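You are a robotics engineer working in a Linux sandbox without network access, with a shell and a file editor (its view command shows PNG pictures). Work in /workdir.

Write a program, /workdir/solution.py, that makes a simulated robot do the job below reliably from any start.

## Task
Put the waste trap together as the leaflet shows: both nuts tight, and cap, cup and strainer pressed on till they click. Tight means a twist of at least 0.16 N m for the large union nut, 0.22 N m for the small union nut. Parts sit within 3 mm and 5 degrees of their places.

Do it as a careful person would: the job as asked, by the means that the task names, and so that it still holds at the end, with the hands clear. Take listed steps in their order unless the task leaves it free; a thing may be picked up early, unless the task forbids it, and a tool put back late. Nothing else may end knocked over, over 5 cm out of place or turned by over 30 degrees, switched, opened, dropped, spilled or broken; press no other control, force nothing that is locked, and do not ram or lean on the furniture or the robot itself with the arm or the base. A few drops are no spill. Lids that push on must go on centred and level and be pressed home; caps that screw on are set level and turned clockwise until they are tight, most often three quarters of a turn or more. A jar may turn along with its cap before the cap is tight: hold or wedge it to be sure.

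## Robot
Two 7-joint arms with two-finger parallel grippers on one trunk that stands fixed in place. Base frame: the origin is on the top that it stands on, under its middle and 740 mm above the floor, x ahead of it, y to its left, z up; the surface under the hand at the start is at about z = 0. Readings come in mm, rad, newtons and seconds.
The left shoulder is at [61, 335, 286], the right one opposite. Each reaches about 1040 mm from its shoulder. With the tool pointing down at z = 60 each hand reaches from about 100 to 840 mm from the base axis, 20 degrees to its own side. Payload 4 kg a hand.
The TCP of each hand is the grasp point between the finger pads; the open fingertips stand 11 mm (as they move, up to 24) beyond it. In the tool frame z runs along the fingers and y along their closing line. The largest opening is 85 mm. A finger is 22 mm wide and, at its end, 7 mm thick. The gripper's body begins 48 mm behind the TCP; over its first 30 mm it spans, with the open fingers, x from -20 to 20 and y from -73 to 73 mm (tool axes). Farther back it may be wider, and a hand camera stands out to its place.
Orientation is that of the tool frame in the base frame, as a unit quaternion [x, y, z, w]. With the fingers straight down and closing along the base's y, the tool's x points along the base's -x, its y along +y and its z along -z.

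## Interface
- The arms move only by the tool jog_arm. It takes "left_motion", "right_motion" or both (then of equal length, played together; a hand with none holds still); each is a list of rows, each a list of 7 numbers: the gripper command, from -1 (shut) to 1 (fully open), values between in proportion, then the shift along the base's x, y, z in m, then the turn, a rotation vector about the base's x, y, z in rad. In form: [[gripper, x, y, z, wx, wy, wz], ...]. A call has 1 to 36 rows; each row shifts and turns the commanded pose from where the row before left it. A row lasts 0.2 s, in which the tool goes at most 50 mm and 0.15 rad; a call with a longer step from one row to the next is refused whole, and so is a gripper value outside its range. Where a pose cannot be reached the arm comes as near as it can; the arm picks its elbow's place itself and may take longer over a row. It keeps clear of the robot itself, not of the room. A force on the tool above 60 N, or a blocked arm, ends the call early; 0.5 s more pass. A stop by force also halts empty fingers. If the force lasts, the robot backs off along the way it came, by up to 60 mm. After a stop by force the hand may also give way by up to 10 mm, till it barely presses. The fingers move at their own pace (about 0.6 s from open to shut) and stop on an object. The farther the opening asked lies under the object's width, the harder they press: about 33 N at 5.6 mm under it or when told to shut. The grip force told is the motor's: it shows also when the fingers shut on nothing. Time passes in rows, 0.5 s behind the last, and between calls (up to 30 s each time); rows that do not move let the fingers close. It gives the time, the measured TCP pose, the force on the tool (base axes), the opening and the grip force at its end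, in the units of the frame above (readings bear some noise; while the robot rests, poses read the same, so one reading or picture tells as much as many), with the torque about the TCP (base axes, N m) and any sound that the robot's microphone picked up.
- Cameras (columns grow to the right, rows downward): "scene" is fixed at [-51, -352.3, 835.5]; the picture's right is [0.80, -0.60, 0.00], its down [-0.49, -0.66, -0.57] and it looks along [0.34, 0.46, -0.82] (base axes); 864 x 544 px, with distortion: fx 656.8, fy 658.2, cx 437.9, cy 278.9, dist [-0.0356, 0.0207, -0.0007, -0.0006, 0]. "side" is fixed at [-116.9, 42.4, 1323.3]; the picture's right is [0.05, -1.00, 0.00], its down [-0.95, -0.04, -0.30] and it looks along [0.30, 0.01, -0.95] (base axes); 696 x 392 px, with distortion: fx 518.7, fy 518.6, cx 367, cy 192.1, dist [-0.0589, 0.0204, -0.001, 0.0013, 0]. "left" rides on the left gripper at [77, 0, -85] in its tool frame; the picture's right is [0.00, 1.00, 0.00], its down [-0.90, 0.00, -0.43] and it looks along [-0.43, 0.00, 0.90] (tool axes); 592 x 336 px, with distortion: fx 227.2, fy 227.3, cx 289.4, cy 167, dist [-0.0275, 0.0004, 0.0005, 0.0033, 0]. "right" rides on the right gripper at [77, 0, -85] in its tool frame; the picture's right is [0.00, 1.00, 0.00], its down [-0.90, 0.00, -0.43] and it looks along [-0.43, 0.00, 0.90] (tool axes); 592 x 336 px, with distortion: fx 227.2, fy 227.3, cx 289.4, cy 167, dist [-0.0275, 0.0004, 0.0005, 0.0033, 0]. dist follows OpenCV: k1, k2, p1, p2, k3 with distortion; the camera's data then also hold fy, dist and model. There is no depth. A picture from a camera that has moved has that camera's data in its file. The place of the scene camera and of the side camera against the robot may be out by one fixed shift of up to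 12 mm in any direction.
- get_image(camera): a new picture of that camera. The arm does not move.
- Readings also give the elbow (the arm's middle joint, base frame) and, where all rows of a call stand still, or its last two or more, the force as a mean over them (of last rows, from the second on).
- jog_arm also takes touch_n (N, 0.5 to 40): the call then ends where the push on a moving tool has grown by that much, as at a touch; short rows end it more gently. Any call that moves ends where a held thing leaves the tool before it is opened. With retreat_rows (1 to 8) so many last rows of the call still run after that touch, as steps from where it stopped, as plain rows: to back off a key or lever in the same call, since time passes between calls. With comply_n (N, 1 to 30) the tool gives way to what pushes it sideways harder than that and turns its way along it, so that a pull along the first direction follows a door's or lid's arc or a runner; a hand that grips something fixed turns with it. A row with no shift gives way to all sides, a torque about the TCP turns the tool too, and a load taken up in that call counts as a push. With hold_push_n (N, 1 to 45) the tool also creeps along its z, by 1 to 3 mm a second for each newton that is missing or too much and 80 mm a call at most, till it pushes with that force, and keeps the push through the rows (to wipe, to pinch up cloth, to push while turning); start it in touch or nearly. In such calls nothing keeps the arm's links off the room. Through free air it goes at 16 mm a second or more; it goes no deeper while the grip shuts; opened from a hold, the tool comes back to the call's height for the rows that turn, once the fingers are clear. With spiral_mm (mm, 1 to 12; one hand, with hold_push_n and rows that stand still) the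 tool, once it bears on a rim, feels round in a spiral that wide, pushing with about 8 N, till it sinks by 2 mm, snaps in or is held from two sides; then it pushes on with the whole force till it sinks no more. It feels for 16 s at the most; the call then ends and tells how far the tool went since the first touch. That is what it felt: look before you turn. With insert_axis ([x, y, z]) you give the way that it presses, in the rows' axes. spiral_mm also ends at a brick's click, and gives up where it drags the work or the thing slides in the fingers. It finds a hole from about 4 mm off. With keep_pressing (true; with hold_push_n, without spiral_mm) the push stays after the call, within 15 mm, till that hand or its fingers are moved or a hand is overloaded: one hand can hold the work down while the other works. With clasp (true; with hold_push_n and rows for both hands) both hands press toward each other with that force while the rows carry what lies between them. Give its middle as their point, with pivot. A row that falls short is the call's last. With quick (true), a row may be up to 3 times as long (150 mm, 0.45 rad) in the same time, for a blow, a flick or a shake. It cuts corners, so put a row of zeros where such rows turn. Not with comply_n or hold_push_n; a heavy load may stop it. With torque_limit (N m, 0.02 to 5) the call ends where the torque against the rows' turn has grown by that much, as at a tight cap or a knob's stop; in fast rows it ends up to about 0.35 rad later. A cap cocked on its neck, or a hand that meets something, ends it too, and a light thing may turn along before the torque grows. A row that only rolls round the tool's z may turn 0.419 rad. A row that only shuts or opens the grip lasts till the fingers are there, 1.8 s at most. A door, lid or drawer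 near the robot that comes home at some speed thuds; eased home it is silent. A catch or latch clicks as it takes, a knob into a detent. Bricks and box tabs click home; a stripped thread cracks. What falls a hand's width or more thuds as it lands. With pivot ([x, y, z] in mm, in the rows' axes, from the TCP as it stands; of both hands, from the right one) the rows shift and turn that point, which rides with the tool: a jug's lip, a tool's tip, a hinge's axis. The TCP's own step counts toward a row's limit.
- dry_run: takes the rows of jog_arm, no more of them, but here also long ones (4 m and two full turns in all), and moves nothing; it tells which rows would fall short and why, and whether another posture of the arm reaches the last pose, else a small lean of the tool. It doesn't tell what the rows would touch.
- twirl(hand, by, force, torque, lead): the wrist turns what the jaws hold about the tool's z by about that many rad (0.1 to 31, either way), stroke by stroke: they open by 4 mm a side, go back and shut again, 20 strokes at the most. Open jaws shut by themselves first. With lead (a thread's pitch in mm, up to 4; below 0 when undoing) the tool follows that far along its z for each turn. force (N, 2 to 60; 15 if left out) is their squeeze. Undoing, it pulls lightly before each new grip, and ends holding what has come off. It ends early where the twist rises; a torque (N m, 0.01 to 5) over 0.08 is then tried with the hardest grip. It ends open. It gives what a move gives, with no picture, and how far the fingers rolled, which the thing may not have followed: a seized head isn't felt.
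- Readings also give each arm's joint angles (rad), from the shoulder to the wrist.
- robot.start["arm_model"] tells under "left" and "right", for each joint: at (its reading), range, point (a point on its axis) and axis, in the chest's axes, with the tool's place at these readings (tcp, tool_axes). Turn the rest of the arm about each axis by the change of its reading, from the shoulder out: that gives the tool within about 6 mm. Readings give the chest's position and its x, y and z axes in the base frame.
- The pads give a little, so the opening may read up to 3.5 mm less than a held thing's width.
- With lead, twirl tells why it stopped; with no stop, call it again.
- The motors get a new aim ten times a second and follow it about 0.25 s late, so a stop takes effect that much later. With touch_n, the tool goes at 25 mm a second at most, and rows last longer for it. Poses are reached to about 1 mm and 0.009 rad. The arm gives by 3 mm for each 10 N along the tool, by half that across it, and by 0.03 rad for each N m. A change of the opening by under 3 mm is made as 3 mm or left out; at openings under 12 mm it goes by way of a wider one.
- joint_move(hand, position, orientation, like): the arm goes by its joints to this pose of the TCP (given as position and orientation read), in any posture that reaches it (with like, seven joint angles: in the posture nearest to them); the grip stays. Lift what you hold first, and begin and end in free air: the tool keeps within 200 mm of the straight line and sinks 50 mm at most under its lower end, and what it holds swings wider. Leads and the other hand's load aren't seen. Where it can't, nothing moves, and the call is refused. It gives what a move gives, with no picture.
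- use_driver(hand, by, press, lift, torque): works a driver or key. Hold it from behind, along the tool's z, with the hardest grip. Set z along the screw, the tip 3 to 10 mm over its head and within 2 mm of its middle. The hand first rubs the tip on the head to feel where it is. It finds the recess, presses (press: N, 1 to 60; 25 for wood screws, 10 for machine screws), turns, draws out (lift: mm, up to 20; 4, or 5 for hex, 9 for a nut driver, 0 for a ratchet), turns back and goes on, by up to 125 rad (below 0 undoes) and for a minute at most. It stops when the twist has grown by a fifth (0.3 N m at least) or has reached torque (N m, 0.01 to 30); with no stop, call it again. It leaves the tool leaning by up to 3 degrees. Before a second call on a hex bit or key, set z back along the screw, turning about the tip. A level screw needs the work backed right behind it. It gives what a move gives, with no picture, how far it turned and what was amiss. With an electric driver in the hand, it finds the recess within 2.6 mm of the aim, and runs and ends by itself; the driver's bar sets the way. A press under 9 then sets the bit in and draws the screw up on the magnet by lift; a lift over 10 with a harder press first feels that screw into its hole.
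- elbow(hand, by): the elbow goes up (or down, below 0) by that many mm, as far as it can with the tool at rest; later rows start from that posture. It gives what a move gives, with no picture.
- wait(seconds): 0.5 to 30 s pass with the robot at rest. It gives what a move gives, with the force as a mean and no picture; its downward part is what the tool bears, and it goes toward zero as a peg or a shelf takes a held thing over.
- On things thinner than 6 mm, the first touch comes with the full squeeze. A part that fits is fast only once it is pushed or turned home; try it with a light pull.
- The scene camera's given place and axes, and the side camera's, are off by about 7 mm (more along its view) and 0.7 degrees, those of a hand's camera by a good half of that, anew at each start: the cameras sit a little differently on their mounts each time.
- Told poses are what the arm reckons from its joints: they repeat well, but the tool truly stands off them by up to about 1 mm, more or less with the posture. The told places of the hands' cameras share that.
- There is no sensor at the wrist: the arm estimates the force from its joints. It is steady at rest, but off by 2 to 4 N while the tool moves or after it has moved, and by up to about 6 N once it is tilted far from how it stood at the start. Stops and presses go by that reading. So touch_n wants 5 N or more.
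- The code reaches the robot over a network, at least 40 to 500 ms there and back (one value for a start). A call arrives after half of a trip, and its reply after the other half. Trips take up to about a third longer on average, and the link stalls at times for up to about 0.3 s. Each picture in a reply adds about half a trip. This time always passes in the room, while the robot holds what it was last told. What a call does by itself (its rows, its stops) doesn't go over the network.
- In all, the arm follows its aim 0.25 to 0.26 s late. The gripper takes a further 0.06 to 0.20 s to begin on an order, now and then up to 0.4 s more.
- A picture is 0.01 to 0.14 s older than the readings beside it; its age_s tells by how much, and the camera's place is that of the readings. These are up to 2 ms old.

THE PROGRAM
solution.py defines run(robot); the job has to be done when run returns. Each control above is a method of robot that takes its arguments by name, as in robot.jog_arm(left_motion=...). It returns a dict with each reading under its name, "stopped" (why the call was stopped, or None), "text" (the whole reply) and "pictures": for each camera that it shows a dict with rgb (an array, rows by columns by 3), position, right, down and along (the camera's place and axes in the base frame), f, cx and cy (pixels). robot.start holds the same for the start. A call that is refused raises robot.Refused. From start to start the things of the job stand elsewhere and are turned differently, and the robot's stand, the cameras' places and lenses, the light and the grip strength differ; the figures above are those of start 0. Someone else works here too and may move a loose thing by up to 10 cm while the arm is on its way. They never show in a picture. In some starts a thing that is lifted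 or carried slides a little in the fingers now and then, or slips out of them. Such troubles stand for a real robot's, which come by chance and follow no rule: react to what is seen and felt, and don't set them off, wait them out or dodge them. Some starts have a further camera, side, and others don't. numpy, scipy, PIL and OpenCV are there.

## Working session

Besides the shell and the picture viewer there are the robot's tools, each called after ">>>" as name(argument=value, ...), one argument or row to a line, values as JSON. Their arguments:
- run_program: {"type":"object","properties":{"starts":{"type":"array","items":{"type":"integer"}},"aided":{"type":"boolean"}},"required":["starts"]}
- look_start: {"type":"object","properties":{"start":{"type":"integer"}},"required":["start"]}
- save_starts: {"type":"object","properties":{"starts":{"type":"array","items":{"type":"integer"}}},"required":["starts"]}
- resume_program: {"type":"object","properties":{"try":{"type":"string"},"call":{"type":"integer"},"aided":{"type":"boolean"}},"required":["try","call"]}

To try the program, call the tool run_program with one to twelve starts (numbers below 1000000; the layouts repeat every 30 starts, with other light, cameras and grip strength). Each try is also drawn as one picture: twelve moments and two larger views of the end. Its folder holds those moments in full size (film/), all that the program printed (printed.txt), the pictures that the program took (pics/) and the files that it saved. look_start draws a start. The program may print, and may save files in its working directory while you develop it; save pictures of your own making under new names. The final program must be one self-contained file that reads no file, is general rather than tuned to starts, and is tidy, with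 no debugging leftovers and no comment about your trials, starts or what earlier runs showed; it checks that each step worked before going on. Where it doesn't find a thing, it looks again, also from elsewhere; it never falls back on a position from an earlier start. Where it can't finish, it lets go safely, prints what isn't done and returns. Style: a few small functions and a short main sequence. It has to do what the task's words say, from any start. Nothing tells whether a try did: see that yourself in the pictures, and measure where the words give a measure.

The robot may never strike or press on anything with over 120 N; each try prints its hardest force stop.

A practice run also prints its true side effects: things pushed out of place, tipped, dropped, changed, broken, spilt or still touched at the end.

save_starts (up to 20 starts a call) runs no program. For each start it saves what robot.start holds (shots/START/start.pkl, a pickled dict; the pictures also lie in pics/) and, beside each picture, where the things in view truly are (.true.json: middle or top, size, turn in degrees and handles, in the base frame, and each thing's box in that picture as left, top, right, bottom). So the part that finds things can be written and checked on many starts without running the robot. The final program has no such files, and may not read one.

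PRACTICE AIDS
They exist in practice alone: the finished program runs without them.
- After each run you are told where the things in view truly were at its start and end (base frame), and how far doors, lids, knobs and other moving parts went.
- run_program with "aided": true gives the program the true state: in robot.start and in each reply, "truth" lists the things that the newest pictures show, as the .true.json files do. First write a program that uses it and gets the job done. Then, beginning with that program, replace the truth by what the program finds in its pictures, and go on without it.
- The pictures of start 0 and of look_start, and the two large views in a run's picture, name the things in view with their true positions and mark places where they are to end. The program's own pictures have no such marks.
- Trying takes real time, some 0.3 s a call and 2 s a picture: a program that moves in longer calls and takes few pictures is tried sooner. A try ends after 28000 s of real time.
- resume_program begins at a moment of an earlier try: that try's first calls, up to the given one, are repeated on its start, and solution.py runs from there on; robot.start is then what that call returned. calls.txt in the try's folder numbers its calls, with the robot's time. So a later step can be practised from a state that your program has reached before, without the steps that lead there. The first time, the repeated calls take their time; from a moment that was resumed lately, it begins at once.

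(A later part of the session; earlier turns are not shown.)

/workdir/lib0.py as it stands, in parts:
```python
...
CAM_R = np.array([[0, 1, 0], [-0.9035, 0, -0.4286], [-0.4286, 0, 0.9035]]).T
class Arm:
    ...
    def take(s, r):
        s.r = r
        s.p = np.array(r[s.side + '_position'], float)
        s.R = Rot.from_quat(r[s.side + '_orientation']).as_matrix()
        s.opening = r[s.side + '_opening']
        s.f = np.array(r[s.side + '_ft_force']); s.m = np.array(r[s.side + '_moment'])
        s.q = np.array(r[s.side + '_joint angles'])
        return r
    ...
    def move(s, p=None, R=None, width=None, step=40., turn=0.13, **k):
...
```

View /workdir/v/a.png

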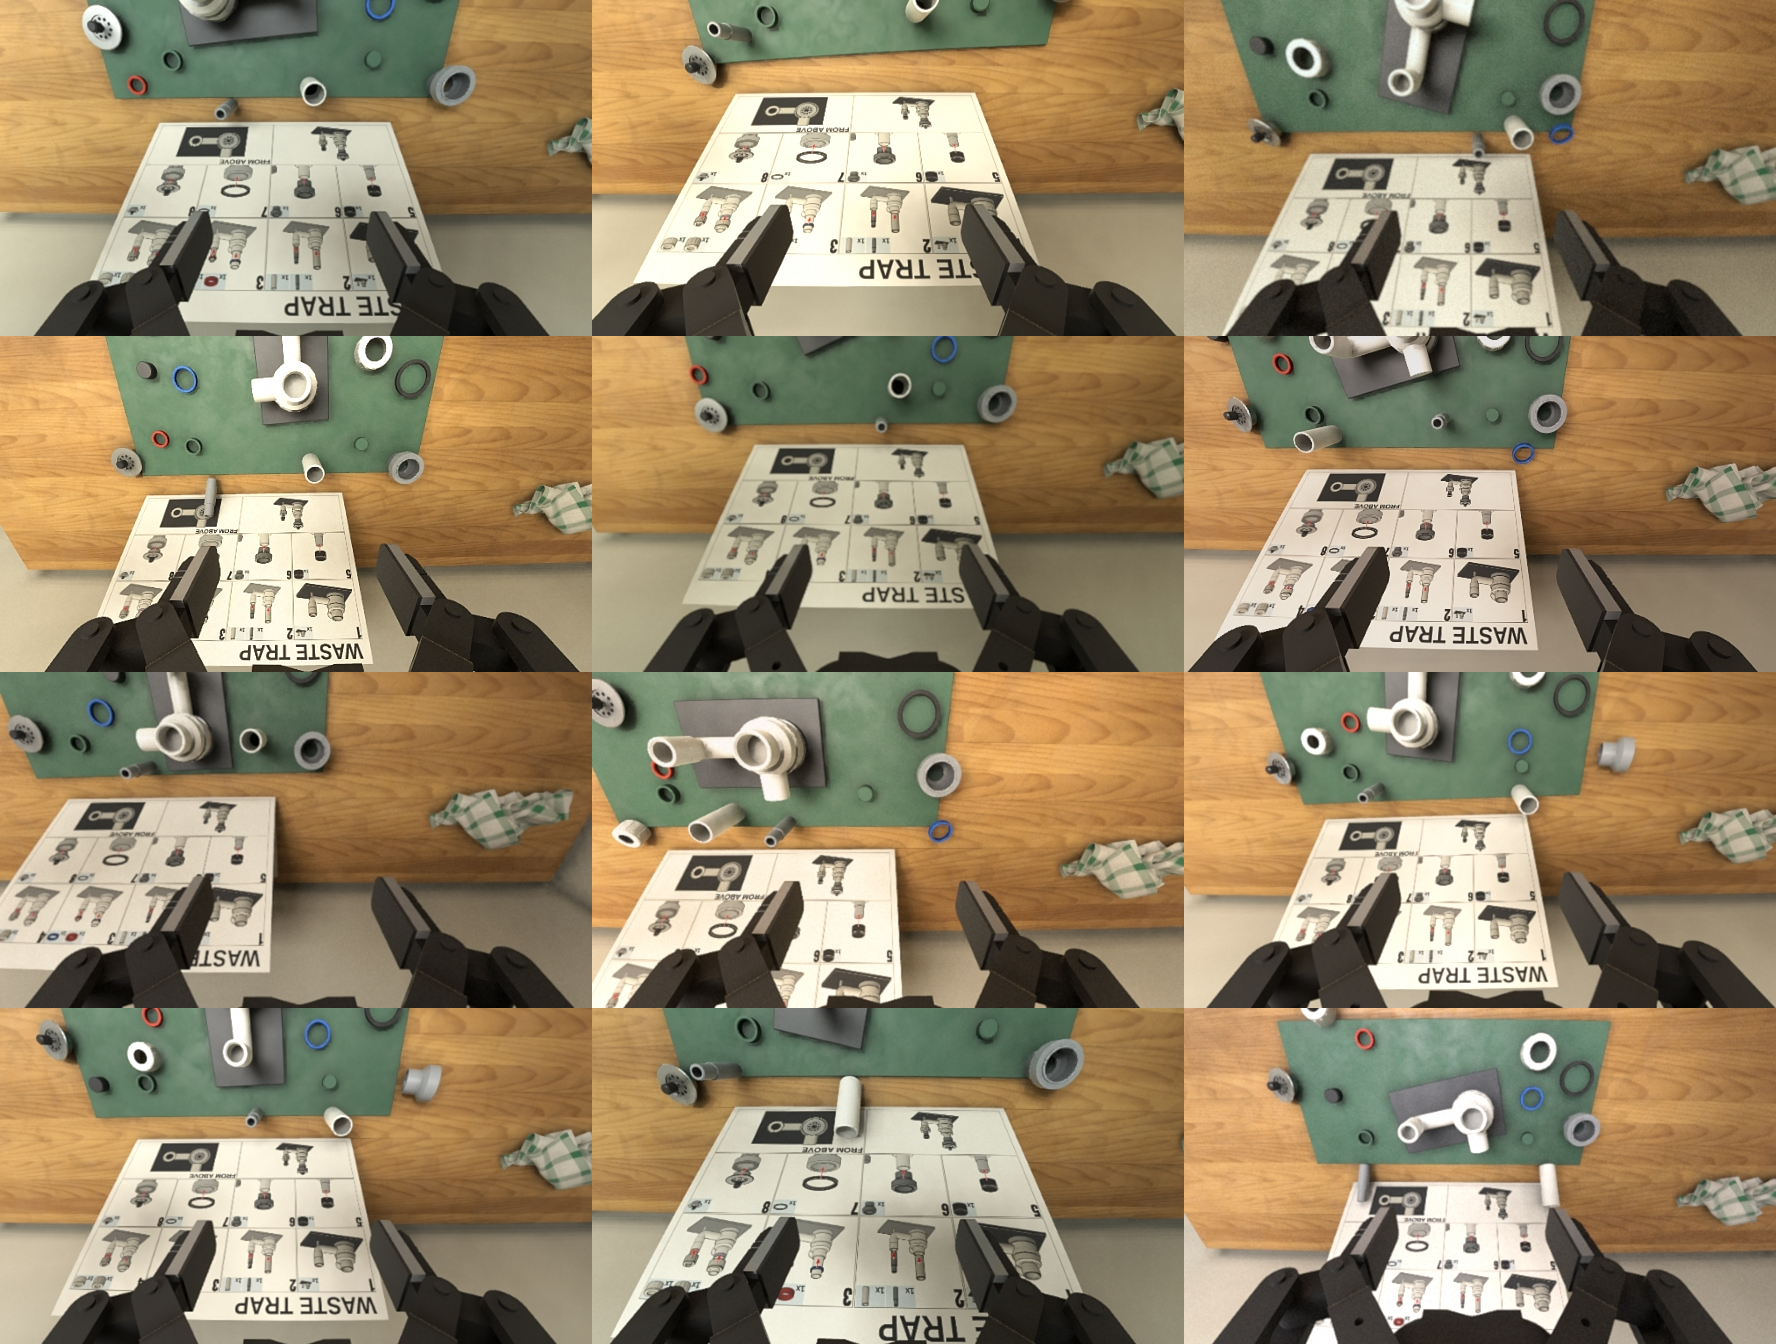

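```bash
cd /workdir; python3 -c "
import pickle,numpy as np,cv2
from lib0 import *
o=pickle.load(open('runs/004_start0/out.pkl','rb'))
for n,p,P,R in o:
    Rc=np.array([p['right'],p['down'],p['along']]).T
    print(n,P,np.round(R.T@(p['position']-P),1),np.round(Rot.from_matrix(CAM_R.T@R.T@Rc).as_rotvec()*57.3,2),p['age_s'])
"; cat runs/004_start0/calls.txt | tail -3
```

```text
trap [304.2  46.  166.9] [ 76.3  -1.5 -84.6] [-0.   -0.    0.05] 0.038
trap [241.9  45.6 172.5] [ 76.6  -1.2 -84. ] [-0.07  0.01 -0.03] 0.038
trap [272.3   9.5 152. ] [ 77.2  -1.2 -84. ] [-0.11  0.01 -0.05] 0.013
trap [272.4  99.5 150.6] [ 76.7  -1.8 -84.4] [ 0.08 -0.02 -0.02] 0.038
trap [323.4  10.8 148.2] [ 76.   -2.  -84.5] [ 0.02  0.02 -0.08] 0.017
trap [323.9 100.5 148.3] [ 76.3  -1.5 -84.3] [ 0.03 -0.03 -0.04] 0.032
ring [330.  239.6 162.7] [ 76.3  -1.6 -84.5] [ 0.03  0.   -0.12] 0.023
gasket [325.1 249.9 169.4] [ 76.4  -1.5 -84. ] [ 0.02  0.01 -0.12] 0.014
lnut [321.3 250.5 168.9] [ 76.5  -1.5 -84. ] [-0.11 -0.02 -0.02] 0.045
cup [423.  358.7  83.7] [ 76.4  -1.2 -84. ] [-0.03 -0.04 -0.01] 0.014
cup [444.5 357.   97.5] [ 76.3  -1.5 -84.4] [-0.08 -0.01 -0.03] 0.041
strainer [ 348.6 -173.4  121. ] [ 76.   -0.5 -85.6] [-0.01 -0.07  0.01] 0.024
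strainer [ 362.1 -173.2   77. ] [ 77.4  -1.3 -85.9] [-0.2   0.05 -0.07] 0.031
cap [ 286.  -169.6  132.1] [ 76.2  -0.6 -85.5] [-0.11 -0.06 -0.07] 0.027
snut [206.9 -89.9  61. ] [ 76.4  -0.9 -85.9] [-0.13  0.12  0.01] 0.018
red [ 443.3 -146.8   37.6] [ 76.   -0.7 -85.6] [-0.08 -0.03  0.01] 0.041
66 69.5 s jog_arm
67 71.0 s jog_arm
68 71.1 s get_image
```

```bash
cd /workdir; cat > meas.py <<'EOF'
import numpy as np, cv2, pickle
from scipy.spatial.transform import Rotation as Rot
from scipy.optimize import least_squares
from scipy import ndimage as ndi

class V:
    def __init__(s, pic, side='left'):
        s.rgb = pic['rgb']; s.side = side
        s.R0 = Rot.from_matrix(np.array([pic['right'], pic['down'], pic['along']]).T).as_matrix()
        s.p0 = np.array(pic['position'], float)
        s.K = np.array([pic['f'], pic['fy']]); s.c = np.array([pic['cx'], pic['cy']]); s.dist = np.array(pic['dist'])
        s.img = cv2.GaussianBlur(s.rgb.astype(np.float32), (0, 0), 0.6)
    def pose(s, cal):
        return s.R0 @ Rot.from_rotvec(cal[3:] / 100).as_matrix(), s.p0 + s.R0 @ cal[:3]
    def proj(s, X, cal=np.zeros(6)):
        R, p = s.pose(cal)
        Y = (X - p) @ R
        x, y = Y[..., 0] / Y[..., 2], Y[..., 1] / Y[..., 2]
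        k1, k2, p1, p2, k3 = s.dist
        r2 = x * x + y * y
        g = 1 + r2 * (k1 + r2 * (k2 + r2 * k3))
        return np.stack([x * g + 2 * p1 * x * y + p2 * (r2 + 2 * x * x), y * g + p1 * (r2 + 2 * y * y) + 2 * p2 * x * y], -1) * s.K + s.c
    def ray(s, uv, cal=np.zeros(6)):
        R, p = s.pose(cal)
        K = np.array([[s.K[0], 0, s.c[0]], [0, s.K[1], s.c[1]], [0, 0, 1]])
        xy = cv2.undistortPoints(np.array(uv, float).reshape(-1, 1, 2), K, s.dist).reshape(-1, 2)
        d = np.c_[xy, np.ones(len(xy))] @ R.T
        return p, d / np.linalg.norm(d, axis=1, keepdims=True)
    def edge(s, uv, n, reach):
        t = np.arange(-reach - 1, reach + 1.01, 0.5)
        P = (uv[:, None] + t[None, :, None] * n[:, None]).astype(np.float32)
        I = cv2.remap(s.img, P[..., 0], P[..., 1], cv2.INTER_CUBIC, borderMode=cv2.BORDER_REPLICATE)
        g = np.linalg.norm(I[:, 2:] - I[:, :-2], axis=2); t = t[1:-1]
        peak = (g[:, 1:-1] >= g[:, 2:]) & (g[:, 1:-1] > g[:, :-2])
        sc = g[:, 1:-1] * peak * np.exp(-0.5 * (t[1:-1] / reach) ** 2)
        i = sc.argmax(1) + 1; k = np.arange(len(i))
        a, b, c = g[k, i - 1], g[k, i], g[k, i + 1]
        off = t[i] + 0.25 * (a - c) / np.minimum(a - 2 * b + c, -1e-3)
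        H, W = s.rgb.shape[:2]
        ok = (sc.max(1) > 5) & (uv[:, 0] > 3) & (uv[:, 0] < W - 4) & (uv[:, 1] > 3) & (uv[:, 1] < H - 4)
        return off, b, ok

def circ(c, r, n=60, a=np.array([0, 0, 1.])):
    u = np.cross(a, [0.3, 1, 0.1]); u /= np.linalg.norm(u); v = np.cross(a, u)
    t = np.arange(n) * 2 * np.pi / n
    return c + r * (np.cos(t)[:, None] * u + np.sin(t)[:, None] * v)

def fit(views, curves, x0, reaches=(8, 5, 3, 2, 2), prior=None, calof=lambda x, v: x[:6]):
    """curves(x) -> list of closed (n,3) arrays"""
    x = np.array(x0, float)
    for reach in reaches:
        obs = []
        for v in views:
            for k, C in enumerate(curves(x)):
                uv = v.proj(C, calof(x, v)); tg = np.roll(uv, -1, 0) - np.roll(uv, 1, 0)
                n = tg[:, ::-1] * [1, -1]; n /= np.linalg.norm(n, axis=1, keepdims=True)
                off, b, ok = v.edge(uv, n, reach)
                obs.append((v, k, ok, (uv + off[:, None] * n)[ok], n[ok], np.minimum(b[ok] / 25, 1)))
        def res(x):
            C = curves(x)
            r = [w * ((v.proj(C[k][ok], calof(x, v)) - t) * n).sum(1) for v, k, ok, t, n, w in obs]
            return np.concatenate(r + ([prior(x)] if prior else []))
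        s = least_squares(res, x, loss='cauchy', f_scale=reach / 4); x = s.x
    return x, np.median(np.abs(s.fun))

def draw(v, curves, cal, box=None, z=4, col=(0, 0, 255)):
    uvs = [v.proj(C, cal) for C in curves]
    if box is None:
        a = np.vstack(uvs); m = (a.min(0) + a.max(0)) / 2
        box = (int(m[0] - 60), int(m[1] - 60), 120, 120)
    M = np.array([[z, 0, -box[0] * z], [0, z, -box[1] * z]], float)
    im = cv2.warpAffine(v.rgb[:, :, ::-1].copy(), M, (box[2] * z, box[3] * z), flags=cv2.INTER_CUBIC)
    for uv in uvs:
        for p in (uv - box[:2]) * z:
            cv2.circle(im, (int(p[0] * 8), int(p[1] * 8)), 8, col, -1, cv2.LINE_AA, 3)
    return im
EOF
cat > m1.py <<'EOF'
from meas import *
o=pickle.load(open('runs/004_start0/out.pkl','rb'))
vs=[V(p) for n,p,_,_ in o]
def tri(obs):
    A=np.zeros((3,3));b=np.zeros(3)
    for i,(x,y) in obs:
        uv=(591-(120+x/2.5),335-(70+y/2.5))
        p,d=vs[i].ray(uv); d=d[0]; M=np.eye(3)-np.outer(d,d); A+=M;b+=M@p
    return np.linalg.solve(A,b)
big=tri([(0,(618,290)),(1,(597,215)),(2,(492,905-665)),(4,(490,1630-1330))])
sm=tri([(0,(246,318)),(1,(275,235)),(3,(452,912-665)),(4,(88,1665-1330)),(5,(455,1667-1330))])
print(big,sm,np.linalg.norm(big-sm))
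def curves(x): return [circ(x[6:9],x[12]),circ(x[9:12],x[13])]
x,e=fit(vs[:6],curves,[0]*6+[*big,*sm,21.5,16.5],prior=lambda x:x[:6]/[10,10,10,3,3,3],reaches=(6,4,3,2,2))
print(np.round(x,2),e,np.linalg.norm(x[6:9]-x[9:12]))
cv2.imwrite('v/a.png',np.vstack([np.hstack([draw(vs[i],[curves(x)[k]],x[:6],z=3) for i in (0,1,2+k,4+k)]) for k in (0,1)]))
EOF
python3 m1.py
```

```text
[2.82823644e+02 2.89313046e-02 1.11938833e+02] [274.66891778  98.17118181 111.5463236 ] 98.48124166509987
[-2.3000e-01 -1.0500e+00 -3.6100e+00  1.0500e+00 -3.2000e-01  2.0000e-02
  2.8117e+02 -1.1400e+00  1.1197e+02  2.7252e+02  9.8550e+01  1.1174e+02
  2.0950e+01  1.5550e+01] 0.18098920615031333 100.06820953380358
```

View /workdir/v/a.png

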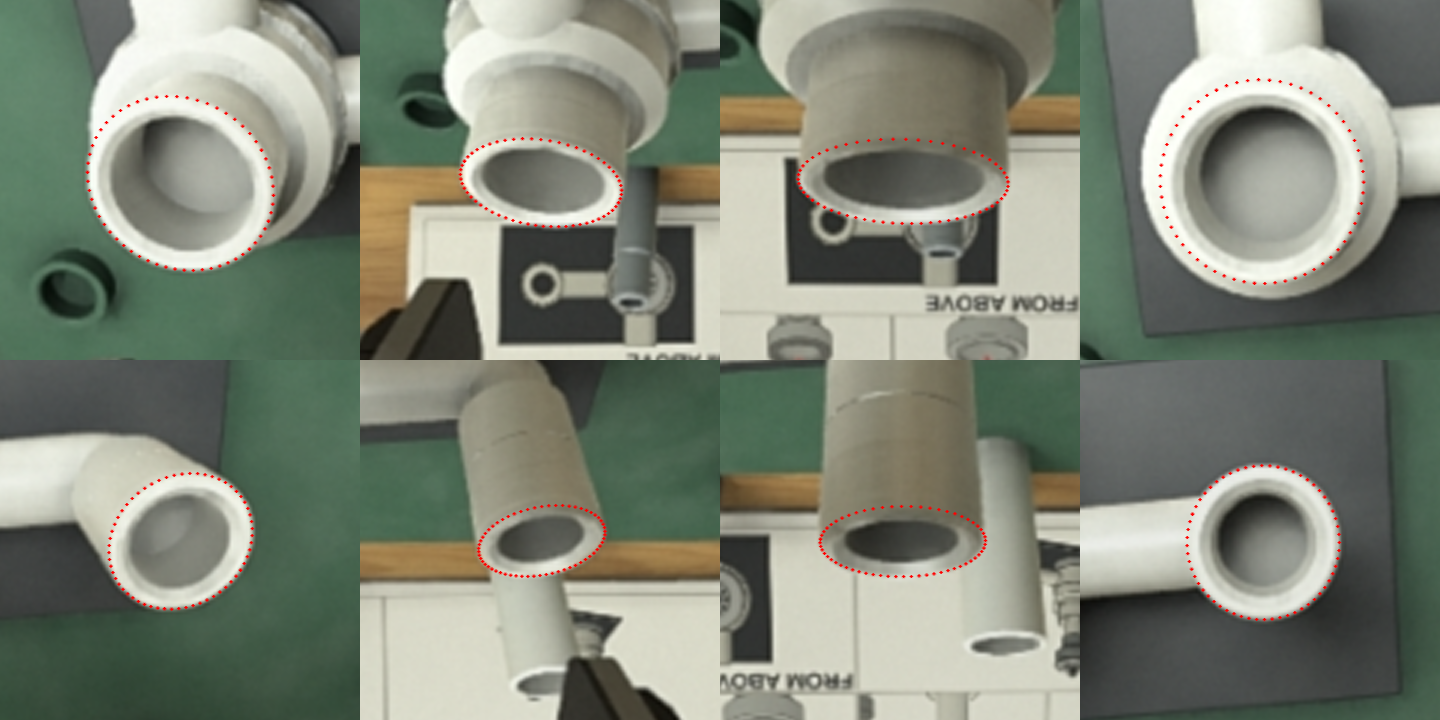

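```bash
cd /workdir; cat > kin.py <<'EOF'
import numpy as np, pickle
from scipy.spatial.transform import Rotation as Rot
def fk(m, q, chest=np.array([0,0,286.])):
    R=np.eye(3); t=np.zeros(3); pts=[]; axs=[]
    for a,p,d in zip(np.array(m['axis']),np.array(m['point']),np.array(q)-m['at']):
        pts.append(R@p+t+chest); axs.append(R@a)
        Q=Rot.from_rotvec(a/np.linalg.norm(a)*d).as_matrix()
        t=t+R@(p-Q@p); R=R@Q
    return R@m['tcp']+t+chest, R@np.array(m['tool_axes']).T, np.array(pts), np.array(axs)
if __name__=='__main__':
    d=pickle.load(open('shots/0/start.pkl','rb'))
    np.set_printoptions(precision=3,suppress=True)
    for s in ('left','right'):
        p,R,pts,axs=fk(d['arm_model'][s],np.zeros(7)); print(p,R,pts,axs,sep='\n')
EOF
python3 kin.py
```

```text
[  59.995  328.645 1330.728]
[[-1. -0.  0.]
 [ 0. -1. -0.]
 [ 0. -0.  1.]]
[[  60.     330.     157.7  ]
 [  59.973  335.337  286.   ]
 [  60.032  341.747  496.386]
 [  59.936  335.348  706.806]
 [  59.939  328.954  915.269]
 [  60.019  328.78  1021.229]
 [  60.015  328.643 1188.628]]
[[ 0.  0. -1.]
 [ 0.  1.  0.]
 [ 0.  0.  1.]
 [ 0.  1.  0.]
 [ 0. -0.  1.]
 [ 0.  1.  0.]
 [ 0. -0.  1.]]
[  59.806 -328.643 1330.564]
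[[-1. -0. -0.]
 [ 0. -1.  0.]
 [-0.  0.  1.]]
[[  60.    -330.     157.7  ]
 [  60.013 -335.345  286.   ]
 [  59.994 -341.773  496.415]
 [  60.008 -335.334  706.784]
 [  59.999 -329.032  915.211]
 [  59.97  -328.828 1021.064]
 [  59.854 -328.655 1188.464]]
[[ 0.  0.  1.]
 [-0.  1.  0.]
 [-0. -0. -1.]
 [-0.  1. -0.]
 [ 0. -0. -1.]
 [ 0.  1. -0.]
 [ 0. -0. -1.]]
```

```bash
cd /workdir; cat > solution.py <<'EOF'
import sys, os
def run(robot):
    sys.path.insert(0,'/workdir')
    import time, pickle
    import numpy as np
    from lib0 import Arm, DOWN, Ry, Rz, Rx, CAM_P, Rot
    np.set_printoptions(precision=2,suppress=True,linewidth=150)
    L=Arm(robot,'left'); R=Arm(robot,'right')
    def st(A,tag): print(tag,A.r['time_s'],A.p,Rot.from_matrix(A.R@DOWN.T).as_rotvec()*57.3,A.f,A.m,A.opening,A.r[A.side+'_gripper_force'])
    st(L,'start')
    for d in ([0,0,0],[-50,0,0],[0,0,0],[0,0,0],[50,0,0],[0,0,0],[0,0,-50],[0,0,0],[0.5,0,0],[0.5,0,0],[0.5,0,0],[-0.5,0,0],[-0.5,0,0],[-0.5,0,0],[0,0.3,0],[0,0.3,0],[0,-0.3,0],[0,-0.3,0],[0,0,1],[0,0,-1]):
        L.jog([[1,*(np.array(d)/1000),0,0,0]]); st(L,str(d))
    L.take(robot.wait(seconds=1)); st(L,'wait')
    for w in (0.005,0.005,-0.005,-0.005):
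        L.jog([[1,0,0,0,w,0,0]]); st(L,'rot%f'%w)
    r=robot.dry_run(left_motion=[[1,-0.2,0.2,-0.2,0,0,0],[1,0,0,0,0,0,-1]]); print(r)
    r=robot.dry_run(left_motion=[[1,-0.1,0,0,0,0,0],[1,0,0,0,0,0,3]]); print(r)
    for w in (60,58,55,30,10,5,0,20,85):
        L.move(width=w); st(L,'w%d'%w)
    out=[]
    R.move([400,-80,250],Rz(-0.3)@DOWN)
    Rv=np.array([[0,0,1.],[0,0,0],[0,-1,0]]).T; Rv[:,1]=np.cross(Rv[:,2],Rv[:,0])
    Rv=Rx(0.35)@Rv@np.eye(3)
    print(Rv)
    L.move([380,200,330])
    from scipy.spatial.transform import Rotation
    Rv=np.array([[0,0,1.],[0,0,0],[0,-1,0]]).T; Rv[:,1]=np.cross(Rv[:,2],Rv[:,0])
    r=robot.joint_move(hand='left',position=[400,100,300],orientation=list(Rotation.from_matrix(Rv).as_quat())); L.take(r); print(r['text'])
    for yaw,w in ((-0.3,85),(-np.pi/2,85),(-np.pi/2,32),(-np.pi,32),(-1.5*np.pi,58)):
        R.move(R=Rz(yaw)@DOWN,width=w); R.move()
        out.append((L.pic(),R.p.copy(),R.R.copy(),R.opening))
    pickle.dump(out,open('out.pkl','wb'))
EOF
```

```text
(no output)
```

>>> run_program(
  starts=[0],
  aided=true,
)

```text
start 0: the program ran to its end; ended at 57 s after 54 calls; force stops 0; side effects: none; picture: runs/005_start0/film.png
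truly, at the start (base frame, mm): bottle trap middle [276.0, 46.0, 61.0], turned 95.0 degrees; tail pipe middle [408.0, 142.0, 51.0], turned 115.0 degrees; hose tail middle [438.0, 7.0, 39.0], turned -130.0 degrees; large sealing ring middle [290.0, 240.0, 13.0], turned -90.0 degrees; small sealing ring middle [402.0, -148.0, 13.0], turned -175.0 degrees; sink gasket middle [255.0, 315.0, 19.0], turned -90.0 degrees; large union nut middle [215.0, 240.0, 22.0], turned -90.0 degrees; small union nut middle [167.0, -90.0, 22.0], turned -18.0 degrees; blanking cap middle [251.0, -172.0, 17.0], turned 20.0 degrees; waste cup middle [401.0, 358.0, 32.0], turned 136.0 degrees; sink strainer middle [318.0, -174.0, 27.0], turned -174.0 degrees; waste trap leaflet middle [565.0, 80.0, 133.0], turned -90.0 degrees; green work board middle [295.0, 80.0, 12.0], turned -90.0 degrees
truly, at the end (base frame, mm): bottle trap middle [276.0, 46.0, 61.0], turned 95.0 degrees; tail pipe middle [408.0, 142.0, 51.0], turned 115.0 degrees; hose tail middle [438.0, 7.0, 39.0], turned -130.0 degrees; large sealing ring middle [290.0, 240.0, 13.0], turned -90.0 degrees; small sealing ring middle [402.0, -148.0, 13.0], turned -175.0 degrees; sink gasket middle [255.0, 315.0, 19.0], turned -90.0 degrees; large union nut middle [215.0, 240.0, 22.0], turned -90.0 degrees; small union nut middle [167.0, -90.0, 22.0], turned -18.0 degrees; blanking cap middle [251.0, -172.0, 17.0], turned 20.0 degrees; waste cup middle [401.0, 358.0, 32.0], turned 136.0 degrees; sink strainer middle [318.0, -174.0, 27.0], turned -174.0 degrees; waste trap leaflet middle [565.0, 80.0, 133.0], turned -90.0 degrees; green work board middle [295.0, 80.0, 12.0], turned -90.0 degrees
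 'tilt': 0, 'foot_top_z': [8.0, 35.0]}, {'name': 'small union nut', 'centre': [167.0, -90.0, 22.0], 'size': [42.0, 42.0, 27.0], 'yaw': -18.0, 'tilt': 0, 'foot_top_z': [8.0, 35.0]}, {'name': 'blanking cap', 'centre': [251.0, -172.0, 17.0], 'size': [26.0, 26.0, 18.0], 'yaw': 20.0, 'tilt': 0, 'foot_top_z': [8.0, 26.0]}, {'name': 'waste cup', 'centre': [401.0, 358.0, 32.0], 'size': [58.0, 58.0, 48.0], 'yaw': 136.0, 'tilt': 0, 'foot_top_z': [8.0, 56.0]}, {'name': 'sink strainer', 'centre': [318.0, -174.0, 27.0], 'size': [60.0, 60.0, 38.0], 'yaw': -174.0, 'tilt': 0, 'foot_top_z': [8.0, 46.0]}, {'name': 'waste trap leaflet', 'centre': [565.0, 80.0, 133.0], 'size': [420.0, 193.0, 265.0], 'yaw': -90.0, 'tilt': 0, 'foot_top_z': [0.0, 265.0]}, {'name': 'green work board', 'centre': [295.0, 80.0, 12.0], 'size': [560.0, 260.0, 24.0], 'yaw': -90.0, 'tilt': 0, 'foot_top_z': [0.0, 24.0]}], 'pictures': {}}
w60 22.3 [446.7 108.9 273.5] [0.34 0.11 0.  ] [-1.   0.1  0.9] [ 0.08 -0.07 -0.06] 60.5 0.1
w58 23.6 [446.7 108.9 273.5] [0.34 0.11 0.  ] [-1.2  0.3  0.9] [ 0.06 -0.08 -0.05] 57.3 0.0
w55 24.9 [446.7 108.9 273.5] [0.34 0.11 0.  ] [-1.2  0.1  1. ] [ 0.08 -0.09 -0.06] 54.2 0.0
w30 26.0 [446.7 108.9 273.5] [0.34 0.11 0.  ] [-1.2  0.2  1. ] [ 0.07 -0.08 -0.06] 30.4 0.1
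w10 27.2 [446.7 108.9 273.5] [0.34 0.11 0.  ] [-1.2  0.3  0.8] [ 0.06 -0.07 -0.05] 10.5 0.1
w5 28.2 [446.7 108.9 273.5] [0.34 0.11 0.  ] [-1.2  0.2  0.8] [ 0.07 -0.08 -0.06] 4.7 0.1
w0 29.2 [446.7 108.9 273.5] [0.34 0.11 0.  ] [-1.3  0.2  0.9] [ 0.07 -0.08 -0.05] 0.0 26.3
w20 30.3 [446.7 108.9 273.5] [0.34 0.11 0.  ] [-1.2  0.2  0.9] [ 0.08 -0.08 -0.06] 19.9 0.1
w85 31.7 [446.7 108.9 273.5] [0.34 0.11 0.  ] [-1.1  0.2  0.9] [ 0.08 -0.07 -0.06] 84.6 0.2
[[ 0.   -1.    0.  ]
 [-0.34  0.   -0.94]
 [ 0.94  0.   -0.34]]
time_s: 41.5
left_position: [400.0, 99.7, 300.2]
left_orientation: [-0.5, 0.5, -0.499, -0.5]
left_ft_force: [3.9, -0.5, 4.3]
left_moment: [0.92, 0.26, -0.59]
left_opening: 84.6
left_gripper_force: 0.0
left_joint angles: [2.105, -1.216, 1.908, 2.217, -0.824, 0.661, 2.412]
left_elbow: [271.9, 660.9, 437.0]
right_position: [399.3, -80.0, 249.5]
right_orientation: [0.15, 0.989, 0.003, 0.0]
right_ft_force: [-1.0, -0.2, 0.3]
right_moment: [0.11, -0.32, 0.1]
right_opening: 85.0
right_gripper_force: 0.0
right_joint angles: [0.058, 0.443, -0.831, 1.642, 0.344, 1.204, 1.876]
right_elbow: [235.9, -327.0, 668.2]
chest position: [-0.1, -0.0, 286.0]
chest axes: [[1.0, 0.0, 0.0], [0.0, 1.0, 0.0], [0.0, 0.0, 1.0]]
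```

```bash
cd /workdir; cat runs/005_start0/printed.txt | head -42
```

```text
start 0.0 [446.8 109.3 323.6] [0.   0.   0.11] [0. 0. 0.] [0. 0. 0.] 85.0 0.0
[0, 0, 0] 1.1 [446.8 109.1 323.6] [0. 0. 0.] [0.2 0.7 0.4] [-0.1   0.02  0.  ] 85.0 0.0
[-50, 0, 0] 1.8 [396.6 109.9 323.3] [ 0.   -0.23  0.11] [-0.1 -0.9  1. ] [ 0.04  0.03 -0.05] 85.0 0.0
[0, 0, 0] 2.6 [397.  109.7 323.5] [0.   0.   0.11] [ 0.  -0.5  1.2] [-0.02  0.03 -0.07] 85.0 0.1
[0, 0, 0] 3.4 [397.  109.7 323.4] [0.   0.   0.11] [ 0.  -0.6  1.3] [-0.02  0.02 -0.06] 85.0 0.1
[50, 0, 0] 4.2 [446.9 109.  323.8] [0.   0.11 0.  ] [0.  0.  0.7] [-0.1  -0.03 -0.05] 85.0 0.1
[0, 0, 0] 5.0 [446.5 109.1 323.3] [0.   0.   0.11] [-0.5  0.6  0.7] [-0.16 -0.07 -0.04] 85.0 0.0
[0, 0, -50] 5.8 [447.1 109.4 274.1] [0.11 0.   0.11] [-0.1 -0.3  1.5] [0.19 0.06 0.01] 85.0 0.0
[0, 0, 0] 6.5 [447.1 109.5 274. ] [0.   0.   0.11] [ 0.3 -0.1  1.3] [0.16 0.13 0.02] 85.0 0.0
[0.5, 0, 0] 7.4 [447.1 109.5 274. ] [0.   0.   0.11] [ 0.2 -0.1  1.4] [0.16 0.13 0.02] 85.0 0.1
[0.5, 0, 0] 8.1 [447.8 108.8 273.8] [0.   0.   0.11] [ 0.4 -0.6 -0.2] [ 0.18  0.16 -0.03] 85.0 0.0
[0.5, 0, 0] 8.9 [447.8 108.9 273.8] [0.   0.   0.11] [ 0.4 -0.6 -0.1] [ 0.18  0.16 -0.01] 85.0 0.0
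[-0.5, 0, 0] 9.7 [447.8 108.9 273.8] [0.   0.   0.11] [ 0.5 -0.6 -0.2] [ 0.18  0.17 -0.02] 85.0 0.0
[-0.5, 0, 0] 10.6 [447.8 108.9 273.8] [0.   0.   0.11] [ 0.4 -0.5 -0.2] [ 0.17  0.14 -0.02] 85.0 0.0
[-0.5, 0, 0] 11.4 [447.1 109.5 274. ] [0.   0.   0.11] [ 0.1 -0.5  0.3] [ 0.24  0.05 -0.03] 85.0 0.2
[0, 0.3, 0] 12.2 [447.1 109.4 274. ] [0.   0.   0.11] [ 0.  -0.5  0.2] [ 0.24  0.04 -0.04] 85.0 0.1
[0, 0.3, 0] 13.1 [447.1 109.4 274. ] [0.   0.   0.11] [ 0.  -0.4  0.4] [ 0.23  0.04 -0.04] 85.0 0.0
[0, -0.3, 0] 13.8 [447.1 109.4 274. ] [0.   0.   0.11] [ 0.  -0.4  0.3] [ 0.24  0.05 -0.05] 85.0 0.1
[0, -0.3, 0] 14.6 [447.1 109.4 274. ] [0.   0.   0.11] [ 0.  -0.5  0.3] [ 0.25  0.04 -0.04] 85.0 0.1
[0, 0, 1] 15.5 [447.  109.4 274.8] [0.   0.   0.11] [-0.3 -1.2  1.3] [ 0.31 -0.02 -0.05] 85.0 0.1
[0, 0, -1] 16.3 [446.8 109.3 273.9] [0.   0.   0.11] [-0.1 -0.5  1.3] [ 0.19  0.03 -0.05] 85.0 0.2
wait 17.9 [446.8 109.3 273.9] [0.   0.   0.11] [-0.2 -0.5  1.4] [ 0.18  0.03 -0.04] 85.0 0.0
rot0.005000 18.6 [446.8 109.3 273.9] [0.   0.   0.11] [-0.1 -0.5  1.3] [ 0.18  0.05 -0.04] 85.0 0.0
rot0.005000 19.4 [447.  109.2 273.9] [0.69 0.   0.  ] [-0.2 -0.2  0.4] [ 0.04  0.04 -0.02] 85.0 0.0
rot-0.005000 20.3 [446.7 109.3 273.9] [0.11 0.   0.11] [-0.9  0.3  0.9] [ 0.05 -0.07 -0.04] 85.0 0.0
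rot-0.005000 21.0 [446.7 108.9 273.5] [0.34 0.11 0.  ] [-1.2  0.2  0.9] [ 0.08 -0.09 -0.05] 85.0 0.0
{'stopped': None, 'text': 'left hand would fall short: row 1, 2 (row 1: joint 4 at its end (1 is at the shoulder); short by 33.0 mm and 0.0 rad; no clear posture reaches the last pose from here; it does with the tool turned by [-0.14, 0.227, 0.0] rad about the base axes)', 'left hand would fall short': 'row 1, 2 (row 1: joint 4 at its end (1 is at the shoulder); short by 33.0 mm and 0.0 rad; no clear posture reaches the last pose from here; it does with the tool turned by [-0.14, 0.227, 0.0] rad about the base axes)', 'truth': [{'name': 'bottle trap', 'centre': [276.0, 46.0, 61.0], 'size': [200.0, 122.0, 105.0], 'yaw': 95.0, 'tilt': 0, 'foot_top_z': [8.0, 113.0]}, {'name': 'tail pipe', 'centre': [408.0, 142.0, 51.0], 'size': [32.0, 32.0, 85.0], 'yaw': 115.0, 'tilt': 0, 'foot_top_z': [8.0, 93.0]}, {'name': 'hose tail', 'centre': [438.0, 7.0, 39.0], 'size': [21.0, 21.0, 78.0], 'yaw': -130.0, 'tilt': 0, 'foot_top_z': [0.0, 78.0]}, {'name': 'large sealing ring', 'centre': [290.0, 240.0, 13.0], 'size': [41.0, 41.0, 9.0], 'yaw': -90.0, 'tilt': 0, 'foot_top_z': [8.0, 17.0]}, {'name': 'small sealing ring', 'centre': [402.0, -148.0, 13.0], 'size': [30.0, 30.0, 9.0], 'yaw': -175.0, 'tilt': 0, 'foot_top_z': [8.0, 17.0]}, {'name': 'sink gasket', 'centre': [255.0, 315.0, 19.0], 'size': [58.0, 58.0, 5.0], 'yaw': -90.0, 'tilt': 0, 'foot_top_z': [16.0, 21.0]}, {'name': 'large union nut', 'centre': [215.0, 240.0, 22.0], 'size': [53.0, 53.0, 27.0], 'yaw': -90.0, 'tilt': 0, 'foot_top_z': [8.0, 35.0]}, {'name': 'small union nut', 'centre': [167.0, -90.0, 22.0], 'size': [42.0, 42.0, 27.0], 'yaw': -18.0, 'tilt': 0, 'foot_top_z': [8.0, 35.0]}, {'name': 'blanking cap', 'centre': [251.0, -172.0,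 17.0], 'size': [26.0, 26.0, 18.0], 'yaw': 20.0, 'tilt': 0, 'foot_top_z': [8.0, 26.0]}, {'name': 'waste cup', 'centre': [401.0, 358.0, 32.0], 'size': [58.0, 58.0, 48.0], 'yaw': 136.0, 'tilt': 0, 'foot_top_z': [8.0, 56.0]}, {'name': 'sink strainer', 'centre': [318.0, -174.0, 27.0], 'size': [60.0, 60.0, 38.0], 'yaw': -174.0, 'tilt': 0, 'foot_top_z': [8.0, 46.0]}, {'name': 'waste trap leaflet', 'centre': [565.0, 80.0, 133.0], 'size': [420.0, 193.0, 265.0], 'yaw': -90.0, 'tilt': 0, 'foot_top_z': [0.0, 265.0]}, {'name': 'green work board', 'centre': [295.0, 80.0, 12.0], 'size': [560.0, 260.0, 24.0], 'yaw': -90.0, 'tilt': 0, 'foot_top_z': [0.0, 24.0]}], 'pictures': {}}
{'stopped': None, 'text': 'every row is in reach', 'every row is in reach': '', 'truth': [{'name': 'bottle trap', 'centre': [276.0, 46.0, 61.0], 'size': [200.0, 122.0, 105.0], 'yaw': 95.0, 'tilt': 0, 'foot_top_z': [8.0, 113.0]}, {'name': 'tail pipe', 'centre': [408.0, 142.0, 51.0], 'size': [32.0, 32.0, 85.0], 'yaw': 115.0, 'tilt': 0, 'foot_top_z': [8.0, 93.0]}, {'name': 'hose tail', 'centre': [438.0, 7.0, 39.0], 'size': [21.0, 21.0, 78.0], 'yaw': -130.0, 'tilt': 0, 'foot_top_z': [0.0, 78.0]}, {'name': 'large sealing ring', 'centre': [290.0, 240.0, 13.0], 'size': [41.0, 41.0, 9.0], 'yaw': -90.0, 'tilt': 0, 'foot_top_z': [8.0, 17.0]}, {'name': 'small sealing ring', 'centre': [402.0, -148.0, 13.0], 'size': [30.0, 30.0, 9.0], 'yaw': -175.0, 'tilt': 0, 'foot_top_z': [8.0, 17.0]}, {'name': 'sink gasket', 'centre': [255.0, 315.0, 19.0], 'size': [58.0, 58.0, 5.0], 'yaw': -90.0, 'tilt': 0, 'foot_top_z': [16.0, 21.0]}, {'name': 'large union nut', 'centre': [215.0, 240.0, 22.0], 'size': [53.0, 53.0, 27.0], 'yaw': -90.0, 'tilt': 0, 'foot_top_z': [8.0, 35.0]}, {'name': 'small union nut', 'centre': [167.0, -90.0, 22.0], 'size':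 [42.0, 42.0, 27.0], 'yaw': -18.0, 'tilt': 0, 'foot_top_z': [8.0, 35.0]}, {'name': 'blanking cap', 'centre': [251.0, -172.0, 17.0], 'size': [26.0, 26.0, 18.0], 'yaw': 20.0, 'tilt': 0, 'foot_top_z': [8.0, 26.0]}, {'name': 'waste cup', 'centre': [401.0, 358.0, 32.0], 'size': [58.0, 58.0, 48.0], 'yaw': 136.0, 'tilt': 0, 'foot_top_z': [8.0, 56.0]}, {'name': 'sink strainer', 'centre': [318.0, -174.0, 27.0], 'size': [60.0, 60.0, 38.0], 'yaw': -174.0, 'tilt': 0, 'foot_top_z': [8.0, 46.0]}, {'name': 'waste trap leaflet', 'centre': [565.0, 80.0, 133.0], 'size': [420.0, 193.0, 265.0], 'yaw': -90.0, 'tilt': 0, 'foot_top_z': [0.0, 265.0]}, {'name': 'green work board', 'centre': [295.0, 80.0, 12.0], 'size': [560.0, 260.0, 24.0], 'yaw': -90.0, 'tilt': 0, 'foot_top_z': [0.0, 24.0]}], 'pictures': {}}
w60 22.3 [446.7 108.9 273.5] [0.34 0.11 0.  ] [-1.   0.1  0.9] [ 0.08 -0.07 -0.06] 60.5 0.1
w58 23.6 [446.7 108.9 273.5] [0.34 0.11 0.  ] [-1.2  0.3  0.9] [ 0.06 -0.08 -0.05] 57.3 0.0
w55 24.9 [446.7 108.9 273.5] [0.34 0.11 0.  ] [-1.2  0.1  1. ] [ 0.08 -0.09 -0.06] 54.2 0.0
w30 26.0 [446.7 108.9 273.5] [0.34 0.11 0.  ] [-1.2  0.2  1. ] [ 0.07 -0.08 -0.06] 30.4 0.1
w10 27.2 [446.7 108.9 273.5] [0.34 0.11 0.  ] [-1.2  0.3  0.8] [ 0.06 -0.07 -0.05] 10.5 0.1
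w5 28.2 [446.7 108.9 273.5] [0.34 0.11 0.  ] [-1.2  0.2  0.8] [ 0.07 -0.08 -0.06] 4.7 0.1
w0 29.2 [446.7 108.9 273.5] [0.34 0.11 0.  ] [-1.3  0.2  0.9] [ 0.07 -0.08 -0.05] 0.0 26.3
w20 30.3 [446.7 108.9 273.5] [0.34 0.11 0.  ] [-1.2  0.2  0.9] [ 0.08 -0.08 -0.06] 19.9 0.1
w85 31.7 [446.7 108.9 273.5] [0.34 0.11 0.  ] [-1.1  0.2  0.9] [ 0.08 -0.07 -0.06] 84.6 0.2
[[ 0.   -1.    0.  ]
 [-0.34  0.   -0.94]
 [ 0.94  0.   -0.34]]
time_s: 41.5
left_position: [400.0, 99.7, 300.2]
```

```bash
cd /workdir; cat > m2.py <<'EOF'
from meas import *
o=pickle.load(open('runs/005_start0/out.pkl','rb'))
ims=[]
for pic,P,R,w in o:
    v=V(pic); z=2
    im=cv2.resize(v.rgb[:,:,::-1],None,fx=z,fy=z,interpolation=cv2.INTER_CUBIC)
    im=np.clip(255*(im/255.)**0.6,0,255).astype(np.uint8)
    # grid in the tool plane facing the camera
    ax=0 if abs(R[0,0])>abs(R[0,1]) else 1
    for a in range(-100,101,20):
        for b in range(-140,41,20):
            q=np.zeros(3); q[ax]=a; q[2]=b
            u=(v.proj(P+R@q,np.array([-.23,-1.05,-3.6,1.05,-.32,0]))+0.5)*z-0.5
            cv2.circle(im,tuple(int(t) for t in u),3 if (a==0 and b==0) else 1,(0,0,255),-1)
    ims.append(im[:,250:950])
cv2.imwrite('v/a.png',np.vstack([np.hstack([ims[1],ims[2]]),np.hstack([ims[3],ims[4]])]))
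EOF
python3 m2.py
```

```text
(no output)
```

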